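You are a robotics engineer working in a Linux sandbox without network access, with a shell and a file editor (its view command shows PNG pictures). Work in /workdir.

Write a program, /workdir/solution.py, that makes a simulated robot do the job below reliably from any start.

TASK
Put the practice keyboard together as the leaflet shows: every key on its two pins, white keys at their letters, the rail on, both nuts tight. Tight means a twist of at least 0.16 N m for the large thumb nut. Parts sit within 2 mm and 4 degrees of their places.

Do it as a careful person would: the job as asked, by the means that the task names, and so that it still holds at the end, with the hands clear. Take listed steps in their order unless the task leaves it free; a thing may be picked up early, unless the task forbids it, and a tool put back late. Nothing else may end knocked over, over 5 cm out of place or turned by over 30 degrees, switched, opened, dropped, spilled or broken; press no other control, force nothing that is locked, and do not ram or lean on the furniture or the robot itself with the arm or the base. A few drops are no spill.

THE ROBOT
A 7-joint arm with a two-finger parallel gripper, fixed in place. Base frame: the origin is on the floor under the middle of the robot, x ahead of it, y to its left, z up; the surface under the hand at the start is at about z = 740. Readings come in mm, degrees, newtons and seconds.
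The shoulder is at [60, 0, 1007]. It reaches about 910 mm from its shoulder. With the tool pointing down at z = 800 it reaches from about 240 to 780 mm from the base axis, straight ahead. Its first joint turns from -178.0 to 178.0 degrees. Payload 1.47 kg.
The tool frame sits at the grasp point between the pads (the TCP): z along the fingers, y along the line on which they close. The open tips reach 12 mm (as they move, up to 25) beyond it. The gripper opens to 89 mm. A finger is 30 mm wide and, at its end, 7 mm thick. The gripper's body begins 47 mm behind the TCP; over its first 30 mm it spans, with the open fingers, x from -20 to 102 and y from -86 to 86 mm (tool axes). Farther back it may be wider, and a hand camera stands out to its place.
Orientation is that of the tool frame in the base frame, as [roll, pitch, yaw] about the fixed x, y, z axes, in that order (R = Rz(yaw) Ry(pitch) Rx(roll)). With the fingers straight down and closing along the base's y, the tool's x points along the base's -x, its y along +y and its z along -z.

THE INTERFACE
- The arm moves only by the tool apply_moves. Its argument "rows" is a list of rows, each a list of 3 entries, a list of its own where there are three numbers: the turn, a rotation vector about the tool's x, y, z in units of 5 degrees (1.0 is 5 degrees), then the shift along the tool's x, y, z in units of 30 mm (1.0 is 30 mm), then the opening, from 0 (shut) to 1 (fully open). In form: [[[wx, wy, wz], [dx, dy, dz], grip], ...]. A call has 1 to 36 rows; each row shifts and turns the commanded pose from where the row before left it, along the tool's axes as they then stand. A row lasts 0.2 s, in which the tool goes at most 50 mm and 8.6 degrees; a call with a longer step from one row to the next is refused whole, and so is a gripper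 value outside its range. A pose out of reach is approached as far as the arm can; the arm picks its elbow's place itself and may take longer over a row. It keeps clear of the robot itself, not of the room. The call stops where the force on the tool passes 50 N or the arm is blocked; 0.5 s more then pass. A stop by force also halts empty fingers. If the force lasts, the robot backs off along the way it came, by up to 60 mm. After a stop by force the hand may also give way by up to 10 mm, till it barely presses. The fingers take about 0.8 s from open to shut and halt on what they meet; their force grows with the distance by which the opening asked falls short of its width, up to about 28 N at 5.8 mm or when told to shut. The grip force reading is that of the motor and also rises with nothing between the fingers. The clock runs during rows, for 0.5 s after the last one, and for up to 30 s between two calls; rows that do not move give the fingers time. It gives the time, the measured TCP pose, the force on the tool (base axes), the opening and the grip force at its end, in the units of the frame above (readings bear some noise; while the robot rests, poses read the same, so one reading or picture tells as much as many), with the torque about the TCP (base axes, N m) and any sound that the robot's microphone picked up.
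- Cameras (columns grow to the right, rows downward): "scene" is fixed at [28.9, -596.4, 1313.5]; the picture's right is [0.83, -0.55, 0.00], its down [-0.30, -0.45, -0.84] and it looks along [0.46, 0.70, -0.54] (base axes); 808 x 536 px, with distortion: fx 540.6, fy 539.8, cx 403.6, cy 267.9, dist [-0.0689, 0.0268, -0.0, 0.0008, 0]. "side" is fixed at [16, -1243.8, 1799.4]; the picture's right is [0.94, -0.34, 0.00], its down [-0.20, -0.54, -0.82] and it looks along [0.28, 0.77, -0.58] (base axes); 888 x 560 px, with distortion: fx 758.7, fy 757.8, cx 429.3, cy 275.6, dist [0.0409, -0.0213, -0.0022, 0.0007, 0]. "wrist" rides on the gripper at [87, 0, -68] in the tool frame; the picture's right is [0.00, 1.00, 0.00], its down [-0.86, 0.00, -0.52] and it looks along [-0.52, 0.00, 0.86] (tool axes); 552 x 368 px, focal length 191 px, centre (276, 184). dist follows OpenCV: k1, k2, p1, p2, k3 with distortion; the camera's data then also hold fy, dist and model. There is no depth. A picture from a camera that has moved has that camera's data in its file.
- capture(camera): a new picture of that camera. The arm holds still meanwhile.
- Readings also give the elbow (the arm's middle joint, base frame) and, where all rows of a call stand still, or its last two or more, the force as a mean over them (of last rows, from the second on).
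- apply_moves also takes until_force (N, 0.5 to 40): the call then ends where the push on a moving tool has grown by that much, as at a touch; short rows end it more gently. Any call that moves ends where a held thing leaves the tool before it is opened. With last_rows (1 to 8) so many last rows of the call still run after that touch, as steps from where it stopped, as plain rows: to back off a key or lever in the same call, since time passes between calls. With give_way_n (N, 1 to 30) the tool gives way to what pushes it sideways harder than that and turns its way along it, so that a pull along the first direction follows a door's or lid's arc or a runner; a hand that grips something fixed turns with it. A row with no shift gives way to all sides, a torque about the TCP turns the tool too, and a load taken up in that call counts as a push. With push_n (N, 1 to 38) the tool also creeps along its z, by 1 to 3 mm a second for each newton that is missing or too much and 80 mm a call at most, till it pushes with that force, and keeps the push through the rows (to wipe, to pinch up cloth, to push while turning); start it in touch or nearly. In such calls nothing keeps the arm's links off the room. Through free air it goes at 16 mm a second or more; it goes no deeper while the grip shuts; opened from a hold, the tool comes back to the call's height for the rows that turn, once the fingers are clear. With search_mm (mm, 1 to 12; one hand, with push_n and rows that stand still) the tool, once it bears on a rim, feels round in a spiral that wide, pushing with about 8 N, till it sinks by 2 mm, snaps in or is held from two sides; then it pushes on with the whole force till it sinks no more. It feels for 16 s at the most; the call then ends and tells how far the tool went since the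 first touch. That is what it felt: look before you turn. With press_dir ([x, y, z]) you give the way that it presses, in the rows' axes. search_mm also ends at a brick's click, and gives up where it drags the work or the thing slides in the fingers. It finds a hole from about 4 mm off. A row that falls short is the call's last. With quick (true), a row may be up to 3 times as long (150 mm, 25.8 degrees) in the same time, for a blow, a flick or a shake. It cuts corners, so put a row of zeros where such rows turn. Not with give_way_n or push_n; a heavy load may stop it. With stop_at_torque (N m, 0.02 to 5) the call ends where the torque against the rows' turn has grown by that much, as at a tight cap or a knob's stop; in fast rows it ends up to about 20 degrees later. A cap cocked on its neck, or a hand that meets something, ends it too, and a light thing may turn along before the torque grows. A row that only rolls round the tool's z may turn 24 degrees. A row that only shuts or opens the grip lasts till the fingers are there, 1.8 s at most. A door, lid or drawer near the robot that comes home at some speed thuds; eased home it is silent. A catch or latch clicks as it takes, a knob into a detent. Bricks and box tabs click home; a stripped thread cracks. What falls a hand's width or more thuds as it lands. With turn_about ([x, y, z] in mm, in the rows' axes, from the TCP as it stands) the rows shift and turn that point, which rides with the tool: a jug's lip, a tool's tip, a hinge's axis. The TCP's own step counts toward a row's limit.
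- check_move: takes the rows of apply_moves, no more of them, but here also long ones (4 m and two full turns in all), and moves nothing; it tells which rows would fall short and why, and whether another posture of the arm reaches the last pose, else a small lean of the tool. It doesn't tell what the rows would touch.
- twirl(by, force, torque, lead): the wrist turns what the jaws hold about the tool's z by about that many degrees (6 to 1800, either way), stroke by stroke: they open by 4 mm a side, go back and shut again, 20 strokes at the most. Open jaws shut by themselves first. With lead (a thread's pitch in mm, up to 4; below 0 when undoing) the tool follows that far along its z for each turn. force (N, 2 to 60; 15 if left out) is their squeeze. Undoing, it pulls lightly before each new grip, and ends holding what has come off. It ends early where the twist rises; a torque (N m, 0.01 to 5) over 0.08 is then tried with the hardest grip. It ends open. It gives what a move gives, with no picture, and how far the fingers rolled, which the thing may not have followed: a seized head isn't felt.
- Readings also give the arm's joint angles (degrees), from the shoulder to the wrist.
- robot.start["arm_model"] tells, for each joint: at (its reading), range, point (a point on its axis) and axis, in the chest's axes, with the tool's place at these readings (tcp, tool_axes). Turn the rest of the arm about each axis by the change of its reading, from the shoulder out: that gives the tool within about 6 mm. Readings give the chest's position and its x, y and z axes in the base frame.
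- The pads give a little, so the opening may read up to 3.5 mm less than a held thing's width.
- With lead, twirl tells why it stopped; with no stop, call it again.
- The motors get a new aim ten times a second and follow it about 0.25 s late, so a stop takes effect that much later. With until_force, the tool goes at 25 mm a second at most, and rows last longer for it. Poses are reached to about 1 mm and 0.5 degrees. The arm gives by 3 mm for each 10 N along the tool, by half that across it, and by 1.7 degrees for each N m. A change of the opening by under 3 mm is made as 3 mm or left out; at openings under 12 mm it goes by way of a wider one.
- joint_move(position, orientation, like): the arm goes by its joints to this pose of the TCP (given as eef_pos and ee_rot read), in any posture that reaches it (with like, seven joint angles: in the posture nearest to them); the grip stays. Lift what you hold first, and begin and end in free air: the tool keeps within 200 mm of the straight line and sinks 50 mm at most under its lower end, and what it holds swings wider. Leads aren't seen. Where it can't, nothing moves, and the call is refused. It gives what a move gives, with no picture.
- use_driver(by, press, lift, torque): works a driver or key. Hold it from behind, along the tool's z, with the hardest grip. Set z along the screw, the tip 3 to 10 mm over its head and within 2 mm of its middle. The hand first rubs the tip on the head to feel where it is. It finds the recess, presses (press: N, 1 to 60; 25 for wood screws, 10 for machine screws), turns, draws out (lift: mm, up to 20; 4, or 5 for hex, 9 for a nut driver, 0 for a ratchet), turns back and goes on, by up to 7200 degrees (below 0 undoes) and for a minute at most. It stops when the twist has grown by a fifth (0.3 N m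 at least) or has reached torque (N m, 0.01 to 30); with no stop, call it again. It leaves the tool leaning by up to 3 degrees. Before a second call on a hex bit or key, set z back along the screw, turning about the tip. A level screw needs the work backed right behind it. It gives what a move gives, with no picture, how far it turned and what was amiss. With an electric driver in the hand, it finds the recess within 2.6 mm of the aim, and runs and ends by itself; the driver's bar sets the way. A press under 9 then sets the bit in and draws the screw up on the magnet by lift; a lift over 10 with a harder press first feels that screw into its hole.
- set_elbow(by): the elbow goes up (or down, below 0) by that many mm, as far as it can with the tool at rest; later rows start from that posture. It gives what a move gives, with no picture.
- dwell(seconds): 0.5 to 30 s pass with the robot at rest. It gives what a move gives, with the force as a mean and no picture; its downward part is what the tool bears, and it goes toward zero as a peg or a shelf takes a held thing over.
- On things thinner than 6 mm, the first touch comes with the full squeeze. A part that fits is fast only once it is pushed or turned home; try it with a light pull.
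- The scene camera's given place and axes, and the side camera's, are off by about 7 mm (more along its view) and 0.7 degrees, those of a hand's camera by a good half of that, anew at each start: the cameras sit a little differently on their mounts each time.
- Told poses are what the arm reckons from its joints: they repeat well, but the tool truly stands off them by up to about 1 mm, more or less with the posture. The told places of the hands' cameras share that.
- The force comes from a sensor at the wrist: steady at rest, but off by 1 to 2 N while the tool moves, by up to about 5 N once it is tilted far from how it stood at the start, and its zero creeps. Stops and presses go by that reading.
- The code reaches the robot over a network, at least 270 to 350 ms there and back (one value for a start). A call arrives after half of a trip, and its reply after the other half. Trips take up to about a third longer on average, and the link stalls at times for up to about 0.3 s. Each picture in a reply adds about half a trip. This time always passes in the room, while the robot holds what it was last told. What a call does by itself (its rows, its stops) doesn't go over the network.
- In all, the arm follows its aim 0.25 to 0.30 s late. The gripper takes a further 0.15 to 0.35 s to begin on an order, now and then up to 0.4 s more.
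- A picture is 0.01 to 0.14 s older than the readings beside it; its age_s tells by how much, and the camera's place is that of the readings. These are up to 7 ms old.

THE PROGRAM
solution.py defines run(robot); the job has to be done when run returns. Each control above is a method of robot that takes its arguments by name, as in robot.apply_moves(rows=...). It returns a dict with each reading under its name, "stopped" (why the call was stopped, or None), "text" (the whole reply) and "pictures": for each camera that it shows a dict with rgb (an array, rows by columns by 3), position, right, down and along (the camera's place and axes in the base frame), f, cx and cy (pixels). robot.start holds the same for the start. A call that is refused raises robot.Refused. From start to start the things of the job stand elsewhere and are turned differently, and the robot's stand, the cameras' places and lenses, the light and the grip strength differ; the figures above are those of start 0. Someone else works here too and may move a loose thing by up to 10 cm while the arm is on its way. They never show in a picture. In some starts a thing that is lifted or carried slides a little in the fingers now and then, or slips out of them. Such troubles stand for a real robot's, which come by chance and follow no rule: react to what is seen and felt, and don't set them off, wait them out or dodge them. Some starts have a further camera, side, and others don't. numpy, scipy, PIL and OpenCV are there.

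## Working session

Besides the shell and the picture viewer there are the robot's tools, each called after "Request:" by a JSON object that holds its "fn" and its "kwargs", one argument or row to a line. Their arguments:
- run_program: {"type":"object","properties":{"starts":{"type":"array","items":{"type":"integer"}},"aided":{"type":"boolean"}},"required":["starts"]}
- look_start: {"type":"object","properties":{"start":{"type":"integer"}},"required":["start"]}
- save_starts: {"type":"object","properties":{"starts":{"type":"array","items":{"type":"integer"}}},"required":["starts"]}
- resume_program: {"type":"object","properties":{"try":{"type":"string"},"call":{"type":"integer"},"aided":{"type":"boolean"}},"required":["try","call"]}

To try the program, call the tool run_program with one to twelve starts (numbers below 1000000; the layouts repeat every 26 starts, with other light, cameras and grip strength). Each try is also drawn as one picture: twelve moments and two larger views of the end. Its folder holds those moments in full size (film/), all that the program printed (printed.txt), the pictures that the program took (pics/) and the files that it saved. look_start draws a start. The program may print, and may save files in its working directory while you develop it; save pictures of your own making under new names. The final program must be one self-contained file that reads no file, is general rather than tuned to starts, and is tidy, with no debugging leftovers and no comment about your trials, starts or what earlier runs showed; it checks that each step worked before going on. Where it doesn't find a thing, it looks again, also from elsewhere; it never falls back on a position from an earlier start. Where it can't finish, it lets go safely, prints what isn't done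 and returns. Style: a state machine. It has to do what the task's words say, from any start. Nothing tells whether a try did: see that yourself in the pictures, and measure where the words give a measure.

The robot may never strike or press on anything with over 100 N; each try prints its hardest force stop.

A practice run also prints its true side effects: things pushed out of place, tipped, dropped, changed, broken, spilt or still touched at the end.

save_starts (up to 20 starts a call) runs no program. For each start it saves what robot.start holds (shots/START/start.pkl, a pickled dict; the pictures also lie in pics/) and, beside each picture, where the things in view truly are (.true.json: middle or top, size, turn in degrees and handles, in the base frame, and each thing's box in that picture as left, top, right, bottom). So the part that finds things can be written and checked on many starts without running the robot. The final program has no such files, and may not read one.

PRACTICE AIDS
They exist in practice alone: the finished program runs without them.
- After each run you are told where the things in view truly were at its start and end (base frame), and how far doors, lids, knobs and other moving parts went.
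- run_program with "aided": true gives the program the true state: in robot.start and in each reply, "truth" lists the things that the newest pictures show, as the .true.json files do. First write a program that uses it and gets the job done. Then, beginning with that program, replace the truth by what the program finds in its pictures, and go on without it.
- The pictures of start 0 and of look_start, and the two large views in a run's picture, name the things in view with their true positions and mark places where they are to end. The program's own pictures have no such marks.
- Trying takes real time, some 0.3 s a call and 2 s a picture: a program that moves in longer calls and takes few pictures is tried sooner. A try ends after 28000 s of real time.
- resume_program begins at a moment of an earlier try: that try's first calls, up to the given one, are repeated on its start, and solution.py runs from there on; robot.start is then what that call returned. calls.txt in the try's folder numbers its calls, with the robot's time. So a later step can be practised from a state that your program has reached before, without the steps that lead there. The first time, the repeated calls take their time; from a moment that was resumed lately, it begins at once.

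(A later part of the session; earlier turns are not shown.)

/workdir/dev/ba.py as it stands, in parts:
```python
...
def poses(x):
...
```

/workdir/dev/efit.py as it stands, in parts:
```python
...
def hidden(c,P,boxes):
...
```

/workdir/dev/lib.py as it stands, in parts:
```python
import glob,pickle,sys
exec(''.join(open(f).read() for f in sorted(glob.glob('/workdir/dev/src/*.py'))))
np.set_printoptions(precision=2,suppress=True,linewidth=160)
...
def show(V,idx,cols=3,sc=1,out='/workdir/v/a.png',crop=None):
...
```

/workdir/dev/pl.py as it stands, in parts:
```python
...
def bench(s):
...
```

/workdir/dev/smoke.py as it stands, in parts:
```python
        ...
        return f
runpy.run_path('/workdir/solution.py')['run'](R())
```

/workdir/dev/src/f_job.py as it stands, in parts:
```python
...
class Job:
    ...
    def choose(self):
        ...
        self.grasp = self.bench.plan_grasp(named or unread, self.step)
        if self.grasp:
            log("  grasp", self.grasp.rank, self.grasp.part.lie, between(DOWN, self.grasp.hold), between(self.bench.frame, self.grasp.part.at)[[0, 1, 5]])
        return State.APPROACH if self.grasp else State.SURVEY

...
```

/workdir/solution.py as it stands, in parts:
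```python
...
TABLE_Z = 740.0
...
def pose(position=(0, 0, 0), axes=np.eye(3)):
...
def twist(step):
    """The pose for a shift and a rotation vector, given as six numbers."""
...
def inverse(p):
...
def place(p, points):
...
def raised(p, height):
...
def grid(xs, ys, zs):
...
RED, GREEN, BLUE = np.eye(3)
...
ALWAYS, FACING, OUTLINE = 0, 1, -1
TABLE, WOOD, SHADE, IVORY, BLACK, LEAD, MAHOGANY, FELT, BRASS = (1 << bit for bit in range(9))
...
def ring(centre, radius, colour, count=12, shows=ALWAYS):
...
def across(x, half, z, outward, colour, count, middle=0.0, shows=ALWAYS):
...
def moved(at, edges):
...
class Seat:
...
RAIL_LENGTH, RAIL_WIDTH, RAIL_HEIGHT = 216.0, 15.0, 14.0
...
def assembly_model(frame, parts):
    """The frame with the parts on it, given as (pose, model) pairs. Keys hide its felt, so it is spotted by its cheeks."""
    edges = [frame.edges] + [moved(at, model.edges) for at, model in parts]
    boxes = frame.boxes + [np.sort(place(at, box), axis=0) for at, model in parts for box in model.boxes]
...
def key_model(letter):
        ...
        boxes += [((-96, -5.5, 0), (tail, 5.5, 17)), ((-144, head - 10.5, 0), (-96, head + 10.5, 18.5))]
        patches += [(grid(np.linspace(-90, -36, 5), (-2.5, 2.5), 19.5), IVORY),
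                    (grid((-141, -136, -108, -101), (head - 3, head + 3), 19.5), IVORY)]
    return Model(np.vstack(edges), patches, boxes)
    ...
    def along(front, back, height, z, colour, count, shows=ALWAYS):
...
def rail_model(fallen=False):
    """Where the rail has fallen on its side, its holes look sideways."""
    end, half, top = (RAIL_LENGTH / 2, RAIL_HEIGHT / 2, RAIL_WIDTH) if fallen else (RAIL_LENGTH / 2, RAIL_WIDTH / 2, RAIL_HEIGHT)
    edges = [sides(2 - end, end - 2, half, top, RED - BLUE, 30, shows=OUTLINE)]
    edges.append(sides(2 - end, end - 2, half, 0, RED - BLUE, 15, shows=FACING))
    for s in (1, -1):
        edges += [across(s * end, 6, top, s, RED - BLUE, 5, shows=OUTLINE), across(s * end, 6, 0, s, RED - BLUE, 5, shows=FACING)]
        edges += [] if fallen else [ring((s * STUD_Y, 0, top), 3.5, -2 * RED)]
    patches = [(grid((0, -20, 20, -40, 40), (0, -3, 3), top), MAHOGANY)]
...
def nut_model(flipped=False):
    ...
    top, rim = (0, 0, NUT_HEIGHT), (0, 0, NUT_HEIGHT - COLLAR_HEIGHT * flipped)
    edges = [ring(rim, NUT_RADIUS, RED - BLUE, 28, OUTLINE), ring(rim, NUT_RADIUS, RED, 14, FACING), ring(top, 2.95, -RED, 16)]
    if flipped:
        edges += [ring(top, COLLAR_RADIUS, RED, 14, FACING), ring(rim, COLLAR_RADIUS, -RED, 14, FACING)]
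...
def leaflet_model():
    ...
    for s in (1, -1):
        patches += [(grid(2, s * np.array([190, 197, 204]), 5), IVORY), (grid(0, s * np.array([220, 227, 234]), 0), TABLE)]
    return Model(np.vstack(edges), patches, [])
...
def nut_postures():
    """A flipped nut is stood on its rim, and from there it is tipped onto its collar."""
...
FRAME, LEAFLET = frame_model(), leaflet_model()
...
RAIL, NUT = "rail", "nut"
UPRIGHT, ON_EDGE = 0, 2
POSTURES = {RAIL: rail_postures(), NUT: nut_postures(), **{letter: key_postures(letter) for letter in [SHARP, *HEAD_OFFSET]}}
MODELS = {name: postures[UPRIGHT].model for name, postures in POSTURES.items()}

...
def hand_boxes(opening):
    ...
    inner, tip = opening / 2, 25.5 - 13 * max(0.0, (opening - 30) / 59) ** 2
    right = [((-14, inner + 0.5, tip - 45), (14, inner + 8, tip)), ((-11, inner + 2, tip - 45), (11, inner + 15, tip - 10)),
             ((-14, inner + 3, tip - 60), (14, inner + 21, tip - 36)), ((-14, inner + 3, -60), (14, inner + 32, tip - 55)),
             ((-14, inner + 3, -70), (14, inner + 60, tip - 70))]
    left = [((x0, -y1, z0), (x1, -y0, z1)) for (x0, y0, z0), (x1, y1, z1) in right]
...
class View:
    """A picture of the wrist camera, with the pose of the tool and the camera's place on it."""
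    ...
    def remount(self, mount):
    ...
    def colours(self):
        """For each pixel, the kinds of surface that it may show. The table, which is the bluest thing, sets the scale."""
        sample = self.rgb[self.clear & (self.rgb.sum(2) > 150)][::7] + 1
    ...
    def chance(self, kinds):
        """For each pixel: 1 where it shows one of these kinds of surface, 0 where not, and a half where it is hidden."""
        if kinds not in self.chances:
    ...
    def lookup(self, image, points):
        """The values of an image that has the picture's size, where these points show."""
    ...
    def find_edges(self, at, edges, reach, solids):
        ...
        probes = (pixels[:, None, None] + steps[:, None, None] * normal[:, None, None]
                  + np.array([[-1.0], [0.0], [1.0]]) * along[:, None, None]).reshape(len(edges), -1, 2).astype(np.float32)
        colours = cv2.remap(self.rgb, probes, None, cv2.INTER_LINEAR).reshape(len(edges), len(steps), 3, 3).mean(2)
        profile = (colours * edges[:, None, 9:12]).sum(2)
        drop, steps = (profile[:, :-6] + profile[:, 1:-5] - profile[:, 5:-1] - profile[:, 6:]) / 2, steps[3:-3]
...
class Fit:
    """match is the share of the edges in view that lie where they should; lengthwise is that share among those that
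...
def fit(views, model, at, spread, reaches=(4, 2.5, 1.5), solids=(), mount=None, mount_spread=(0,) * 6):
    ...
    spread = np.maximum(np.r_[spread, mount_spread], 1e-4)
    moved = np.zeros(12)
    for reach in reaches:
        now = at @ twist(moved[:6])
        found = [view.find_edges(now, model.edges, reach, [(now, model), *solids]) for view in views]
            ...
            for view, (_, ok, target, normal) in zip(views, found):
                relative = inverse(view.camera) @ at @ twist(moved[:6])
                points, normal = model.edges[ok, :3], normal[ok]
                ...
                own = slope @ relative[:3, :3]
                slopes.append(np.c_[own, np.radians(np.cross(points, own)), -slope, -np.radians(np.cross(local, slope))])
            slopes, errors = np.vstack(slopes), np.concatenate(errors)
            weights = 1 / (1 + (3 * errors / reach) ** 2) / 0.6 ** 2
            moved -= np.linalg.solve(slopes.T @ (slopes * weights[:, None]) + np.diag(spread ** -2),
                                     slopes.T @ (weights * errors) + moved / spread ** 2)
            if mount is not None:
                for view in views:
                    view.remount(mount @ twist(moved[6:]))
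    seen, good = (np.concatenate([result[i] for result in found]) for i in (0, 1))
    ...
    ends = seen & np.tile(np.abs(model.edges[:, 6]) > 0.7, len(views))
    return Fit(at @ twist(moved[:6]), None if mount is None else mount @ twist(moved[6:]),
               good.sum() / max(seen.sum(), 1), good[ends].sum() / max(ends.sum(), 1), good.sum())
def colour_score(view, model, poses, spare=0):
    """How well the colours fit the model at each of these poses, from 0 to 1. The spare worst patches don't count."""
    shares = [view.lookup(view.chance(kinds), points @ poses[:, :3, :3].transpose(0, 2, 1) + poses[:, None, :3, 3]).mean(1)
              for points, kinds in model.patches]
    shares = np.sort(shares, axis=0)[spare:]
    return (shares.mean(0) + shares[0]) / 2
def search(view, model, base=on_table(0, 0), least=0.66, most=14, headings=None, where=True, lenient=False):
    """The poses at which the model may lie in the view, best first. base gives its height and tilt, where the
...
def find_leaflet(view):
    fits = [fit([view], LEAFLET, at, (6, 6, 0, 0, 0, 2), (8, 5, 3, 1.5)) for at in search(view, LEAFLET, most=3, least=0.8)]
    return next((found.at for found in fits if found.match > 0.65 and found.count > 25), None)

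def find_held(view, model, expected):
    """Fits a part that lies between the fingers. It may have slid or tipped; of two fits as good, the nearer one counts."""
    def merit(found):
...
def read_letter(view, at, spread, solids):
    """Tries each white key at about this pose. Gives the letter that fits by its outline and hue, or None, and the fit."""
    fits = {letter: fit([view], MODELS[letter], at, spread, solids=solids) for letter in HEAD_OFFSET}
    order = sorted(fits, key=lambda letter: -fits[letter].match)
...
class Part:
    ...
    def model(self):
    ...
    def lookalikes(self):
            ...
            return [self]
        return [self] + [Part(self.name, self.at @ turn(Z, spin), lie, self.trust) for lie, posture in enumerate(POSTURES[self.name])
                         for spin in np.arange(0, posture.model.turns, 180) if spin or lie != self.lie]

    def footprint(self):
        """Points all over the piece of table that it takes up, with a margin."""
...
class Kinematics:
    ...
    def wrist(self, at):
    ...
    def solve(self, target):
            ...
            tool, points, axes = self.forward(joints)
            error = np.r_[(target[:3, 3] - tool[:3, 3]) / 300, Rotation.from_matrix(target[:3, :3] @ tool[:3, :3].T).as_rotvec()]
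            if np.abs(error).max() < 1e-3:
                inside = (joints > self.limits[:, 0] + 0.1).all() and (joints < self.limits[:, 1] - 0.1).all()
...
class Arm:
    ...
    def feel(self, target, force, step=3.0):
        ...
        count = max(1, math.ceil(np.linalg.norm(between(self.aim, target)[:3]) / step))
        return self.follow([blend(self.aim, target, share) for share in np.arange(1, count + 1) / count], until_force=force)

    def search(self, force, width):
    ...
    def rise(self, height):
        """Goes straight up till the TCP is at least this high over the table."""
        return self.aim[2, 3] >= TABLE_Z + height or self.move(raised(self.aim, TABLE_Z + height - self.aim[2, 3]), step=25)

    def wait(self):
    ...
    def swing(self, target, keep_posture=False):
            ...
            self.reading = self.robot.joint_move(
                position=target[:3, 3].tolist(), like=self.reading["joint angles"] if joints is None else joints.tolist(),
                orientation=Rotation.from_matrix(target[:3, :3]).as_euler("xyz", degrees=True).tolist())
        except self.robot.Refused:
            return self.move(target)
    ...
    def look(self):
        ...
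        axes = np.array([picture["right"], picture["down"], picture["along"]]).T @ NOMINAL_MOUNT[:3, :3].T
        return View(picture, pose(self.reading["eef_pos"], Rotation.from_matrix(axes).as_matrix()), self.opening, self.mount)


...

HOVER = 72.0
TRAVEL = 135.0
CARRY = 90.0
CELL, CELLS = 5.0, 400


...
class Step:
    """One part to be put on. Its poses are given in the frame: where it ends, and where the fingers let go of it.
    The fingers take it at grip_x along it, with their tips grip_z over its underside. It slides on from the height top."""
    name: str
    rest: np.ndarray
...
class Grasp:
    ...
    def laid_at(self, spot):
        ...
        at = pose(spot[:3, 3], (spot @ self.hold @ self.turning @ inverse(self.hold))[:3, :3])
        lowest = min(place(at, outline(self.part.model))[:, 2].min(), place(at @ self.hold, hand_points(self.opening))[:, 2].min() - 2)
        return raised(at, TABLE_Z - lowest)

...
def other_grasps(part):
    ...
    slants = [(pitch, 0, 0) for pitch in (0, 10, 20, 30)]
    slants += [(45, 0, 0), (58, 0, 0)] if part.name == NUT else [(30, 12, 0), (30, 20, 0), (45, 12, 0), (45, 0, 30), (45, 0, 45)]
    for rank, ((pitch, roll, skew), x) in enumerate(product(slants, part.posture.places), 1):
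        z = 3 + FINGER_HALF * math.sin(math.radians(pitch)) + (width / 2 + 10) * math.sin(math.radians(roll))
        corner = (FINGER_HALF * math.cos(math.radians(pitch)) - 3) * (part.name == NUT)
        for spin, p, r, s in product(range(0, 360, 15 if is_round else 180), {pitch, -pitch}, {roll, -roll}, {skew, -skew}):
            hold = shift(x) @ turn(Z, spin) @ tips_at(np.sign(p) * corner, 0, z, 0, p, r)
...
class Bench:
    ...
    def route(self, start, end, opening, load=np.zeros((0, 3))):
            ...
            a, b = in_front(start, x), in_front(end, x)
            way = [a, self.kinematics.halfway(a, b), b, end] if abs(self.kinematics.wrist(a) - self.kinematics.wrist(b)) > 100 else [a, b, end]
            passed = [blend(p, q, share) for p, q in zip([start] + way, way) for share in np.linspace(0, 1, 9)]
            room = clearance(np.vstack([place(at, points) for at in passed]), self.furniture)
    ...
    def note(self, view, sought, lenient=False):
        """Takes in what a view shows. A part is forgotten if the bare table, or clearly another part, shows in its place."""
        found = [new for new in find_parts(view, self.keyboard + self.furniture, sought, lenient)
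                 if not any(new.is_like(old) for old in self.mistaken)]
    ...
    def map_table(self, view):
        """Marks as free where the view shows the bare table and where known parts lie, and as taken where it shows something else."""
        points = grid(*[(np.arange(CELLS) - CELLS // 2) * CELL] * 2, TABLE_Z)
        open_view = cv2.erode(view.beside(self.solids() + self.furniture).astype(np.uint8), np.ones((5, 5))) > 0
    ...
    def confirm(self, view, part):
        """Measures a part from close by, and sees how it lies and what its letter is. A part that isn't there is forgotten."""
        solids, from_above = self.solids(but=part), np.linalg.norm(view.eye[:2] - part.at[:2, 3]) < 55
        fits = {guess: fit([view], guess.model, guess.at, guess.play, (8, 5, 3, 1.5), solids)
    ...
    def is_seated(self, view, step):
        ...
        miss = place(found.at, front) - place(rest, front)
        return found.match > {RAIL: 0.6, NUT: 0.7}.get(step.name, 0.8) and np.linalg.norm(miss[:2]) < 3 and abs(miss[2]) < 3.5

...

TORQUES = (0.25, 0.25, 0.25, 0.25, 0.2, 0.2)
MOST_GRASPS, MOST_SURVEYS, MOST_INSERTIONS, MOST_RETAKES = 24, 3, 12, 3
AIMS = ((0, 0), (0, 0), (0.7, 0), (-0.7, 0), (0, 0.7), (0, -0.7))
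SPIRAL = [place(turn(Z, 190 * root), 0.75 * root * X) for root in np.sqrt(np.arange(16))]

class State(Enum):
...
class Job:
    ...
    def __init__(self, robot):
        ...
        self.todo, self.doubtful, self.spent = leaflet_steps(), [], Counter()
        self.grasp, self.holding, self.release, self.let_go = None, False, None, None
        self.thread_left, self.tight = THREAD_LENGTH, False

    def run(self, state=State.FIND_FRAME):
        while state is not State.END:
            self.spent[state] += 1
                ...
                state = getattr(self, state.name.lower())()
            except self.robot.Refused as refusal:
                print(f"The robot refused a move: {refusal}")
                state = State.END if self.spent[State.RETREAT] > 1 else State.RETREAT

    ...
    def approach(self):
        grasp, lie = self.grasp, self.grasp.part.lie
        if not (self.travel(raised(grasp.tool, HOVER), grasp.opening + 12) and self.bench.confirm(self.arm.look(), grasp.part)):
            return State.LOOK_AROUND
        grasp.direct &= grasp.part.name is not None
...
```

```bash
cd /workdir/dev; cat ed.py; cp /workdir/solution.py /tmp/before_wrap.py; cat > /tmp/wrap.py <<'EOF'
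import glob
files={f:open(f).read() for f in glob.glob('/workdir/dev/src/*.py')}
def sub(a,b):
    hit=[f for f,t in files.items() if a in t]
    assert len(hit)==1 and files[hit[0]].count(a)==1,(a,hit)
    files[hit[0]]=files[hit[0]].replace(a,b)
sub('''as (pose, model) pairs. Keys hide its felt, so it is spotted by its cheeks."""''','''as (pose, model) pairs.
    Keys hide its felt, so it is spotted by its cheeks."""''')
sub('''    end, half, top = (RAIL_LENGTH / 2, RAIL_HEIGHT / 2, RAIL_WIDTH) if fallen else (RAIL_LENGTH / 2, RAIL_WIDTH / 2, RAIL_HEIGHT)
''','''    end = RAIL_LENGTH / 2
    half, top = (RAIL_HEIGHT / 2, RAIL_WIDTH) if fallen else (RAIL_WIDTH / 2, RAIL_HEIGHT)
''')
sub('''shows=OUTLINE), across(s * end, 6, 0,''','''shows=OUTLINE),
                  across(s * end, 6, 0,''')
sub('''14, FACING), ring(top, 2.95, -RED, 16)]''','''14, FACING),
             ring(top, 2.95, -RED, 16)]''')
sub('''5), IVORY), (grid(0, s * np.array([220''','''5), IVORY),
                    (grid(0, s * np.array([220''')
sub('''NUT: nut_postures(), **{letter''','''NUT: nut_postures(),
            **{letter''')
sub('''(14, inner + 8, tip)), ((-11''','''(14, inner + 8, tip)),
             ((-11''')
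sub('''tip - 36)), ((-14''','''tip - 36)),
             ((-14''')
sub('''"""For each pixel, the kinds of surface that it may show. The table, which is the bluest thing, sets the scale."""''','''"""For each pixel, the kinds of surface that it may show. The table, the bluest thing, sets the scale."""''')
sub('''"""For each pixel: 1 where it shows one of these kinds of surface, 0 where not, and a half where it is hidden."""''','''"""For each pixel: 1 where it shows one of these kinds of surface, 0 where not, and 0.5 if it is hidden."""''')
sub('''* along[:, None, None]).reshape(len(edges), -1, 2).astype(np.float32)
''','''* along[:, None, None])
        probes = probes.reshape(len(edges), -1, 2).astype(np.float32)
''')
sub('''np.radians(np.cross(points, own)), -slope,''','''np.radians(np.cross(points, own)),
                                    -slope,''')
sub('''    shares = [view.lookup(view.chance(kinds), points @ poses[:, :3, :3].transpose(0, 2, 1) + poses[:, None, :3, 3]).mean(1)
              for points, kinds in model.patches]
''','''    axes, positions = poses[:, :3, :3].transpose(0, 2, 1), poses[:, None, :3, 3]
    shares = [view.lookup(view.chance(kinds), points @ axes + positions).mean(1) for points, kinds in model.patches]
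''')
sub('''(8, 5, 3, 1.5)) for at in search(view, LEAFLET''','''(8, 5, 3, 1.5))
            for at in search(view, LEAFLET''')
sub('''It may have slid or tipped; of two fits as good, the nearer one counts."""''','''It may have slid or tipped.
    Of two fits as good, the nearer one counts."""''')
sub('''at about this pose. Gives the letter that''','''at about this pose.
    Gives the letter that''')
sub('''lie, self.trust) for lie, posture in enumerate''','''lie, self.trust)
                         for lie, posture in enumerate''')
sub('''/ 300, Rotation.from_matrix(target''','''/ 300,
                          Rotation.from_matrix(target''')
sub('''        return self.follow([blend(self.aim, target, share) for share in np.arange(1, count + 1) / count], until_force=force)
''','''        poses = [blend(self.aim, target, share) for share in np.arange(1, count + 1) / count]
        return self.follow(poses, until_force=force)
''')
sub('''        return self.aim[2, 3] >= TABLE_Z + height or self.move(raised(self.aim, TABLE_Z + height - self.aim[2, 3]), step=25)
''','''        missing = TABLE_Z + height - self.aim[2, 3]
        return missing <= 0 or self.move(raised(self.aim, missing), step=25)
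''')
sub('''position=target[:3, 3].tolist(), like=self.reading["joint angles"] if joints is None else joints.tolist(),
                orientation=Rotation.from_matrix(target[:3, :3]).as_euler("xyz", degrees=True).tolist())''','''position=target[:3, 3].tolist(),
                orientation=Rotation.from_matrix(target[:3, :3]).as_euler("xyz", degrees=True).tolist(),
                like=self.reading["joint angles"] if joints is None else joints.tolist())''')
sub('''        return View(picture, pose(self.reading["eef_pos"], Rotation.from_matrix(axes).as_matrix()), self.opening, self.mount)
''','''        tool = pose(self.reading["eef_pos"], Rotation.from_matrix(axes).as_matrix())
        return View(picture, tool, self.opening, self.mount)
''')
sub('''over its underside. It slides on from''','''over its underside.
    It slides on from''')
sub('''[:, 2].min(), place(at @ self.hold''','''[:, 2].min(),
                     place(at @ self.hold''')
sub('''    slants += [(45, 0, 0), (58, 0, 0)] if part.name == NUT else [(30, 12, 0), (30, 20, 0), (45, 12, 0), (45, 0, 30), (45, 0, 45)]
''','''    if part.name == NUT:
        slants += [(45, 0, 0), (58, 0, 0)]
    else:
        slants += [(30, 12, 0), (30, 20, 0), (45, 12, 0), (45, 0, 30), (45, 0, 45)]
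    spins = range(0, 360, 15 if is_round else 180)
''')
sub('''product(range(0, 360, 15 if is_round else 180), {pitch''','''product(spins, {pitch''')
sub('''            if self.free[self.cells(replace(part, at=spot).footprint())].mean() > 0.95 \\
                    and clearance(place(laid.at, points), solids) > margin \\
                    and self.has_room(laid.at @ grasp.hold, grasp, margin / 2 - 1.5) \\
                    and (grasp.turning is not None
                         or any(self.has_room(then.tool, replace(then, part=part)) for then in best_grasps(laid, step))):
                return laid.at
''','''            if not (self.free[self.cells(replace(part, at=spot).footprint())].mean() > 0.95
                    and clearance(place(laid.at, points), solids) > margin
                    and self.has_room(laid.at @ grasp.hold, grasp, margin / 2 - 1.5)):
                continue
            if grasp.turning is not None or any(self.has_room(then.tool, replace(then, part=part))
                                                for then in best_grasps(laid, step)):
                return laid.at
''')
sub('''            way = [a, self.kinematics.halfway(a, b), b, end] if abs(self.kinematics.wrist(a) - self.kinematics.wrist(b)) > 100 else [a, b, end]
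''','''            long_turn = abs(self.kinematics.wrist(a) - self.kinematics.wrist(b)) > 100
            way = [a, self.kinematics.halfway(a, b), b, end] if long_turn else [a, b, end]
''')
sub('''what a view shows. A part is forgotten''','''what a view shows.
        A part is forgotten''')
sub('''where known parts lie, and as taken where it shows''','''where known parts lie,
        and as taken where it shows''')
sub('''what its letter is. A part that isn't''','''what its letter is.
        A part that isn't''')
sub('''        return found.match > {RAIL: 0.6, NUT: 0.7}.get(step.name, 0.8) and np.linalg''','''        least = {RAIL: 0.6, NUT: 0.7}.get(step.name, 0.8)
        return found.match > least and np.linalg''')
sub('''        if not (self.travel(raised(grasp.tool, HOVER), grasp.opening + 12) and self.bench.confirm(self.arm.look(), grasp.part)):
''','''        arrived = self.travel(raised(grasp.tool, HOVER), grasp.opening + 12)
        if not (arrived and self.bench.confirm(self.arm.look(), grasp.part)):
''')
sub('''    moved = np.zeros(12)''','''    change = np.zeros(12)''')
sub('''now = at @ twist(moved[:6])''','''now = at @ twist(change[:6])''')
sub('''inverse(view.camera) @ at @ twist(moved[:6])''','''inverse(view.camera) @ at @ twist(change[:6])''')
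sub('''            moved -= np.linalg.solve(slopes.T @ (slopes * weights[:, None]) + np.diag(spread ** -2),
                                     slopes.T @ (weights * errors) + moved / spread ** 2)''','''            change -= np.linalg.solve(slopes.T @ (slopes * weights[:, None]) + np.diag(spread ** -2),
                                      slopes.T @ (weights * errors) + change / spread ** 2)''')
sub('''view.remount(mount @ twist(moved[6:]))''','''view.remount(mount @ twist(change[6:]))''')
sub('''Fit(at @ twist(moved[:6]), None if mount is None else mount @ twist(moved[6:]),''','''Fit(at @ twist(change[:6]), None if mount is None else mount @ twist(change[6:]),''')
sub('''            except self.robot.Refused as refusal:
                print(f"The robot refused a move: {refusal}")
''','''            except (self.robot.Refused, ValueError, IndexError) as trouble:
                print(f"Could not go on in {state.name}: {trouble}")
''')
sub('''        self.grasp, self.holding, self.release, self.let_go = None, False, None, None
''','''        self.grasp, self.holding = None, False
        self.release = None  # the part's pose at which the fingers are to let go of it
        self.let_go = None  # the tool's pose at which they did, or were about to
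''')
sub('''TORQUES = (0.25, 0.25, 0.25, 0.25, 0.2, 0.2)
''','''TORQUES = (0.25, 0.25, 0.25, 0.25, 0.2, 0.2)  # N m, for each twirl in turn; a tight nut needs 0.16
''')
sub('''AIMS = ((0, 0), (0, 0), (0.7, 0), (-0.7, 0), (0, 0.7), (0, -0.7))
''','''AIMS = ((0, 0), (0, 0), (0.7, 0), (-0.7, 0), (0, 0.7), (0, -0.7))  # offsets for each insertion in turn
''')
sub('''HOVER = 72.0
TRAVEL = 135.0
CARRY = 90.0
CELL, CELLS = 5.0, 400
''','''HOVER = 72.0  # how far over a grasp the hand stops to look
TRAVEL = 135.0  # the empty tool's height over the table
CARRY = 90.0  # a carried part's height over the table
CELL, CELLS = 5.0, 400  # the map of the table: a cell's size, and how many make a side
''')
for f,t in files.items(): open(f,'w').write(t)
EOF
python /tmp/wrap.py
cat > fin.py <<'EOF'
import glob,re
text=''.join(open(f).read() for f in sorted(glob.glob('/workdir/dev/src/*.py')))
text=text.replace('        if self.grasp:\n            log(','        log(')
text=text.replace('    def run(self, state=State.FIND_FRAME):\n','    def run(self):\n        state = State.FIND_FRAME\n')
text=''.join(l for l in text.splitlines(True) if not re.match(r'\s*log\(',l))
open('/workdir/solution.py','w').write(text)
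EOF
python fin.py; python -m py_compile /workdir/solution.py; awk 'length>120{print NR": "length": "$0}' /workdir/solution.py
cat > /tmp/lint.py <<'EOF'
import ast,re,collections,builtins
src=open('/workdir/solution.py').read(); t=ast.parse(src)
words=collections.Counter(re.findall(r'[A-Za-z_]\w*',src))
names=set()
for n in ast.walk(t):
    if isinstance(n,(ast.FunctionDef,ast.ClassDef)): names.add(n.name)
    if isinstance(n,ast.Name) and isinstance(n.ctx,ast.Store): names.add(n.id)
    if isinstance(n,ast.Attribute) and isinstance(n.ctx,ast.Store): names.add(n.attr)
    if isinstance(n,ast.alias): names.add(n.asname or n.name)
    if isinstance(n,ast.arg): names.add(n.arg)
print('once:',[n for n in names if words[n]==1])
print('undefined:',{n.id for n in ast.walk(t) if isinstance(n,ast.Name) and n.id not in names and not hasattr(builtins,n.id)})
for f in ast.walk(t):
    if isinstance(f,ast.FunctionDef):
        st={n.id for n in ast.walk(f) if isinstance(n,ast.Name) and isinstance(n.ctx,ast.Store)}|{a.arg for a in f.args.args}
        ld={n.id for n in ast.walk(f) if isinstance(n,ast.Name) and isinstance(n.ctx,ast.Load)}
        if st-ld-{'_','self'}: print(f.name,st-ld)
EOF
python /tmp/lint.py; grep -n "open(\|pickle\|truth\|sleep" /workdir/solution.py; wc -l /workdir/solution.py
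```

```text
def sub(f,a,b,n=1):
    s=open('/workdir/dev/src/'+f).read(); assert s.count(a)>=1,(f,a); open('/workdir/dev/src/'+f,'w').write(s.replace(a,b) if n==0 else s.replace(a,b,n))
def cut(f,a,b,new):
    "replace from marker a up to (not including) marker b"
    s=open('/workdir/dev/src/'+f).read(); i=s.index(a); j=s.index(b,i) if b else len(s); open('/workdir/dev/src/'+f,'w').write(s[:i]+new+s[j:])
once: ['retreat', 'pick', 'put_on', 'look_around', 'tighten', 'choose', 'calibrate', 'retake', 'carry', 'survey', 'follow_frame', 'approach', 'check', 'align']
undefined: {'trouble'}
1564 /workdir/solution.py
```

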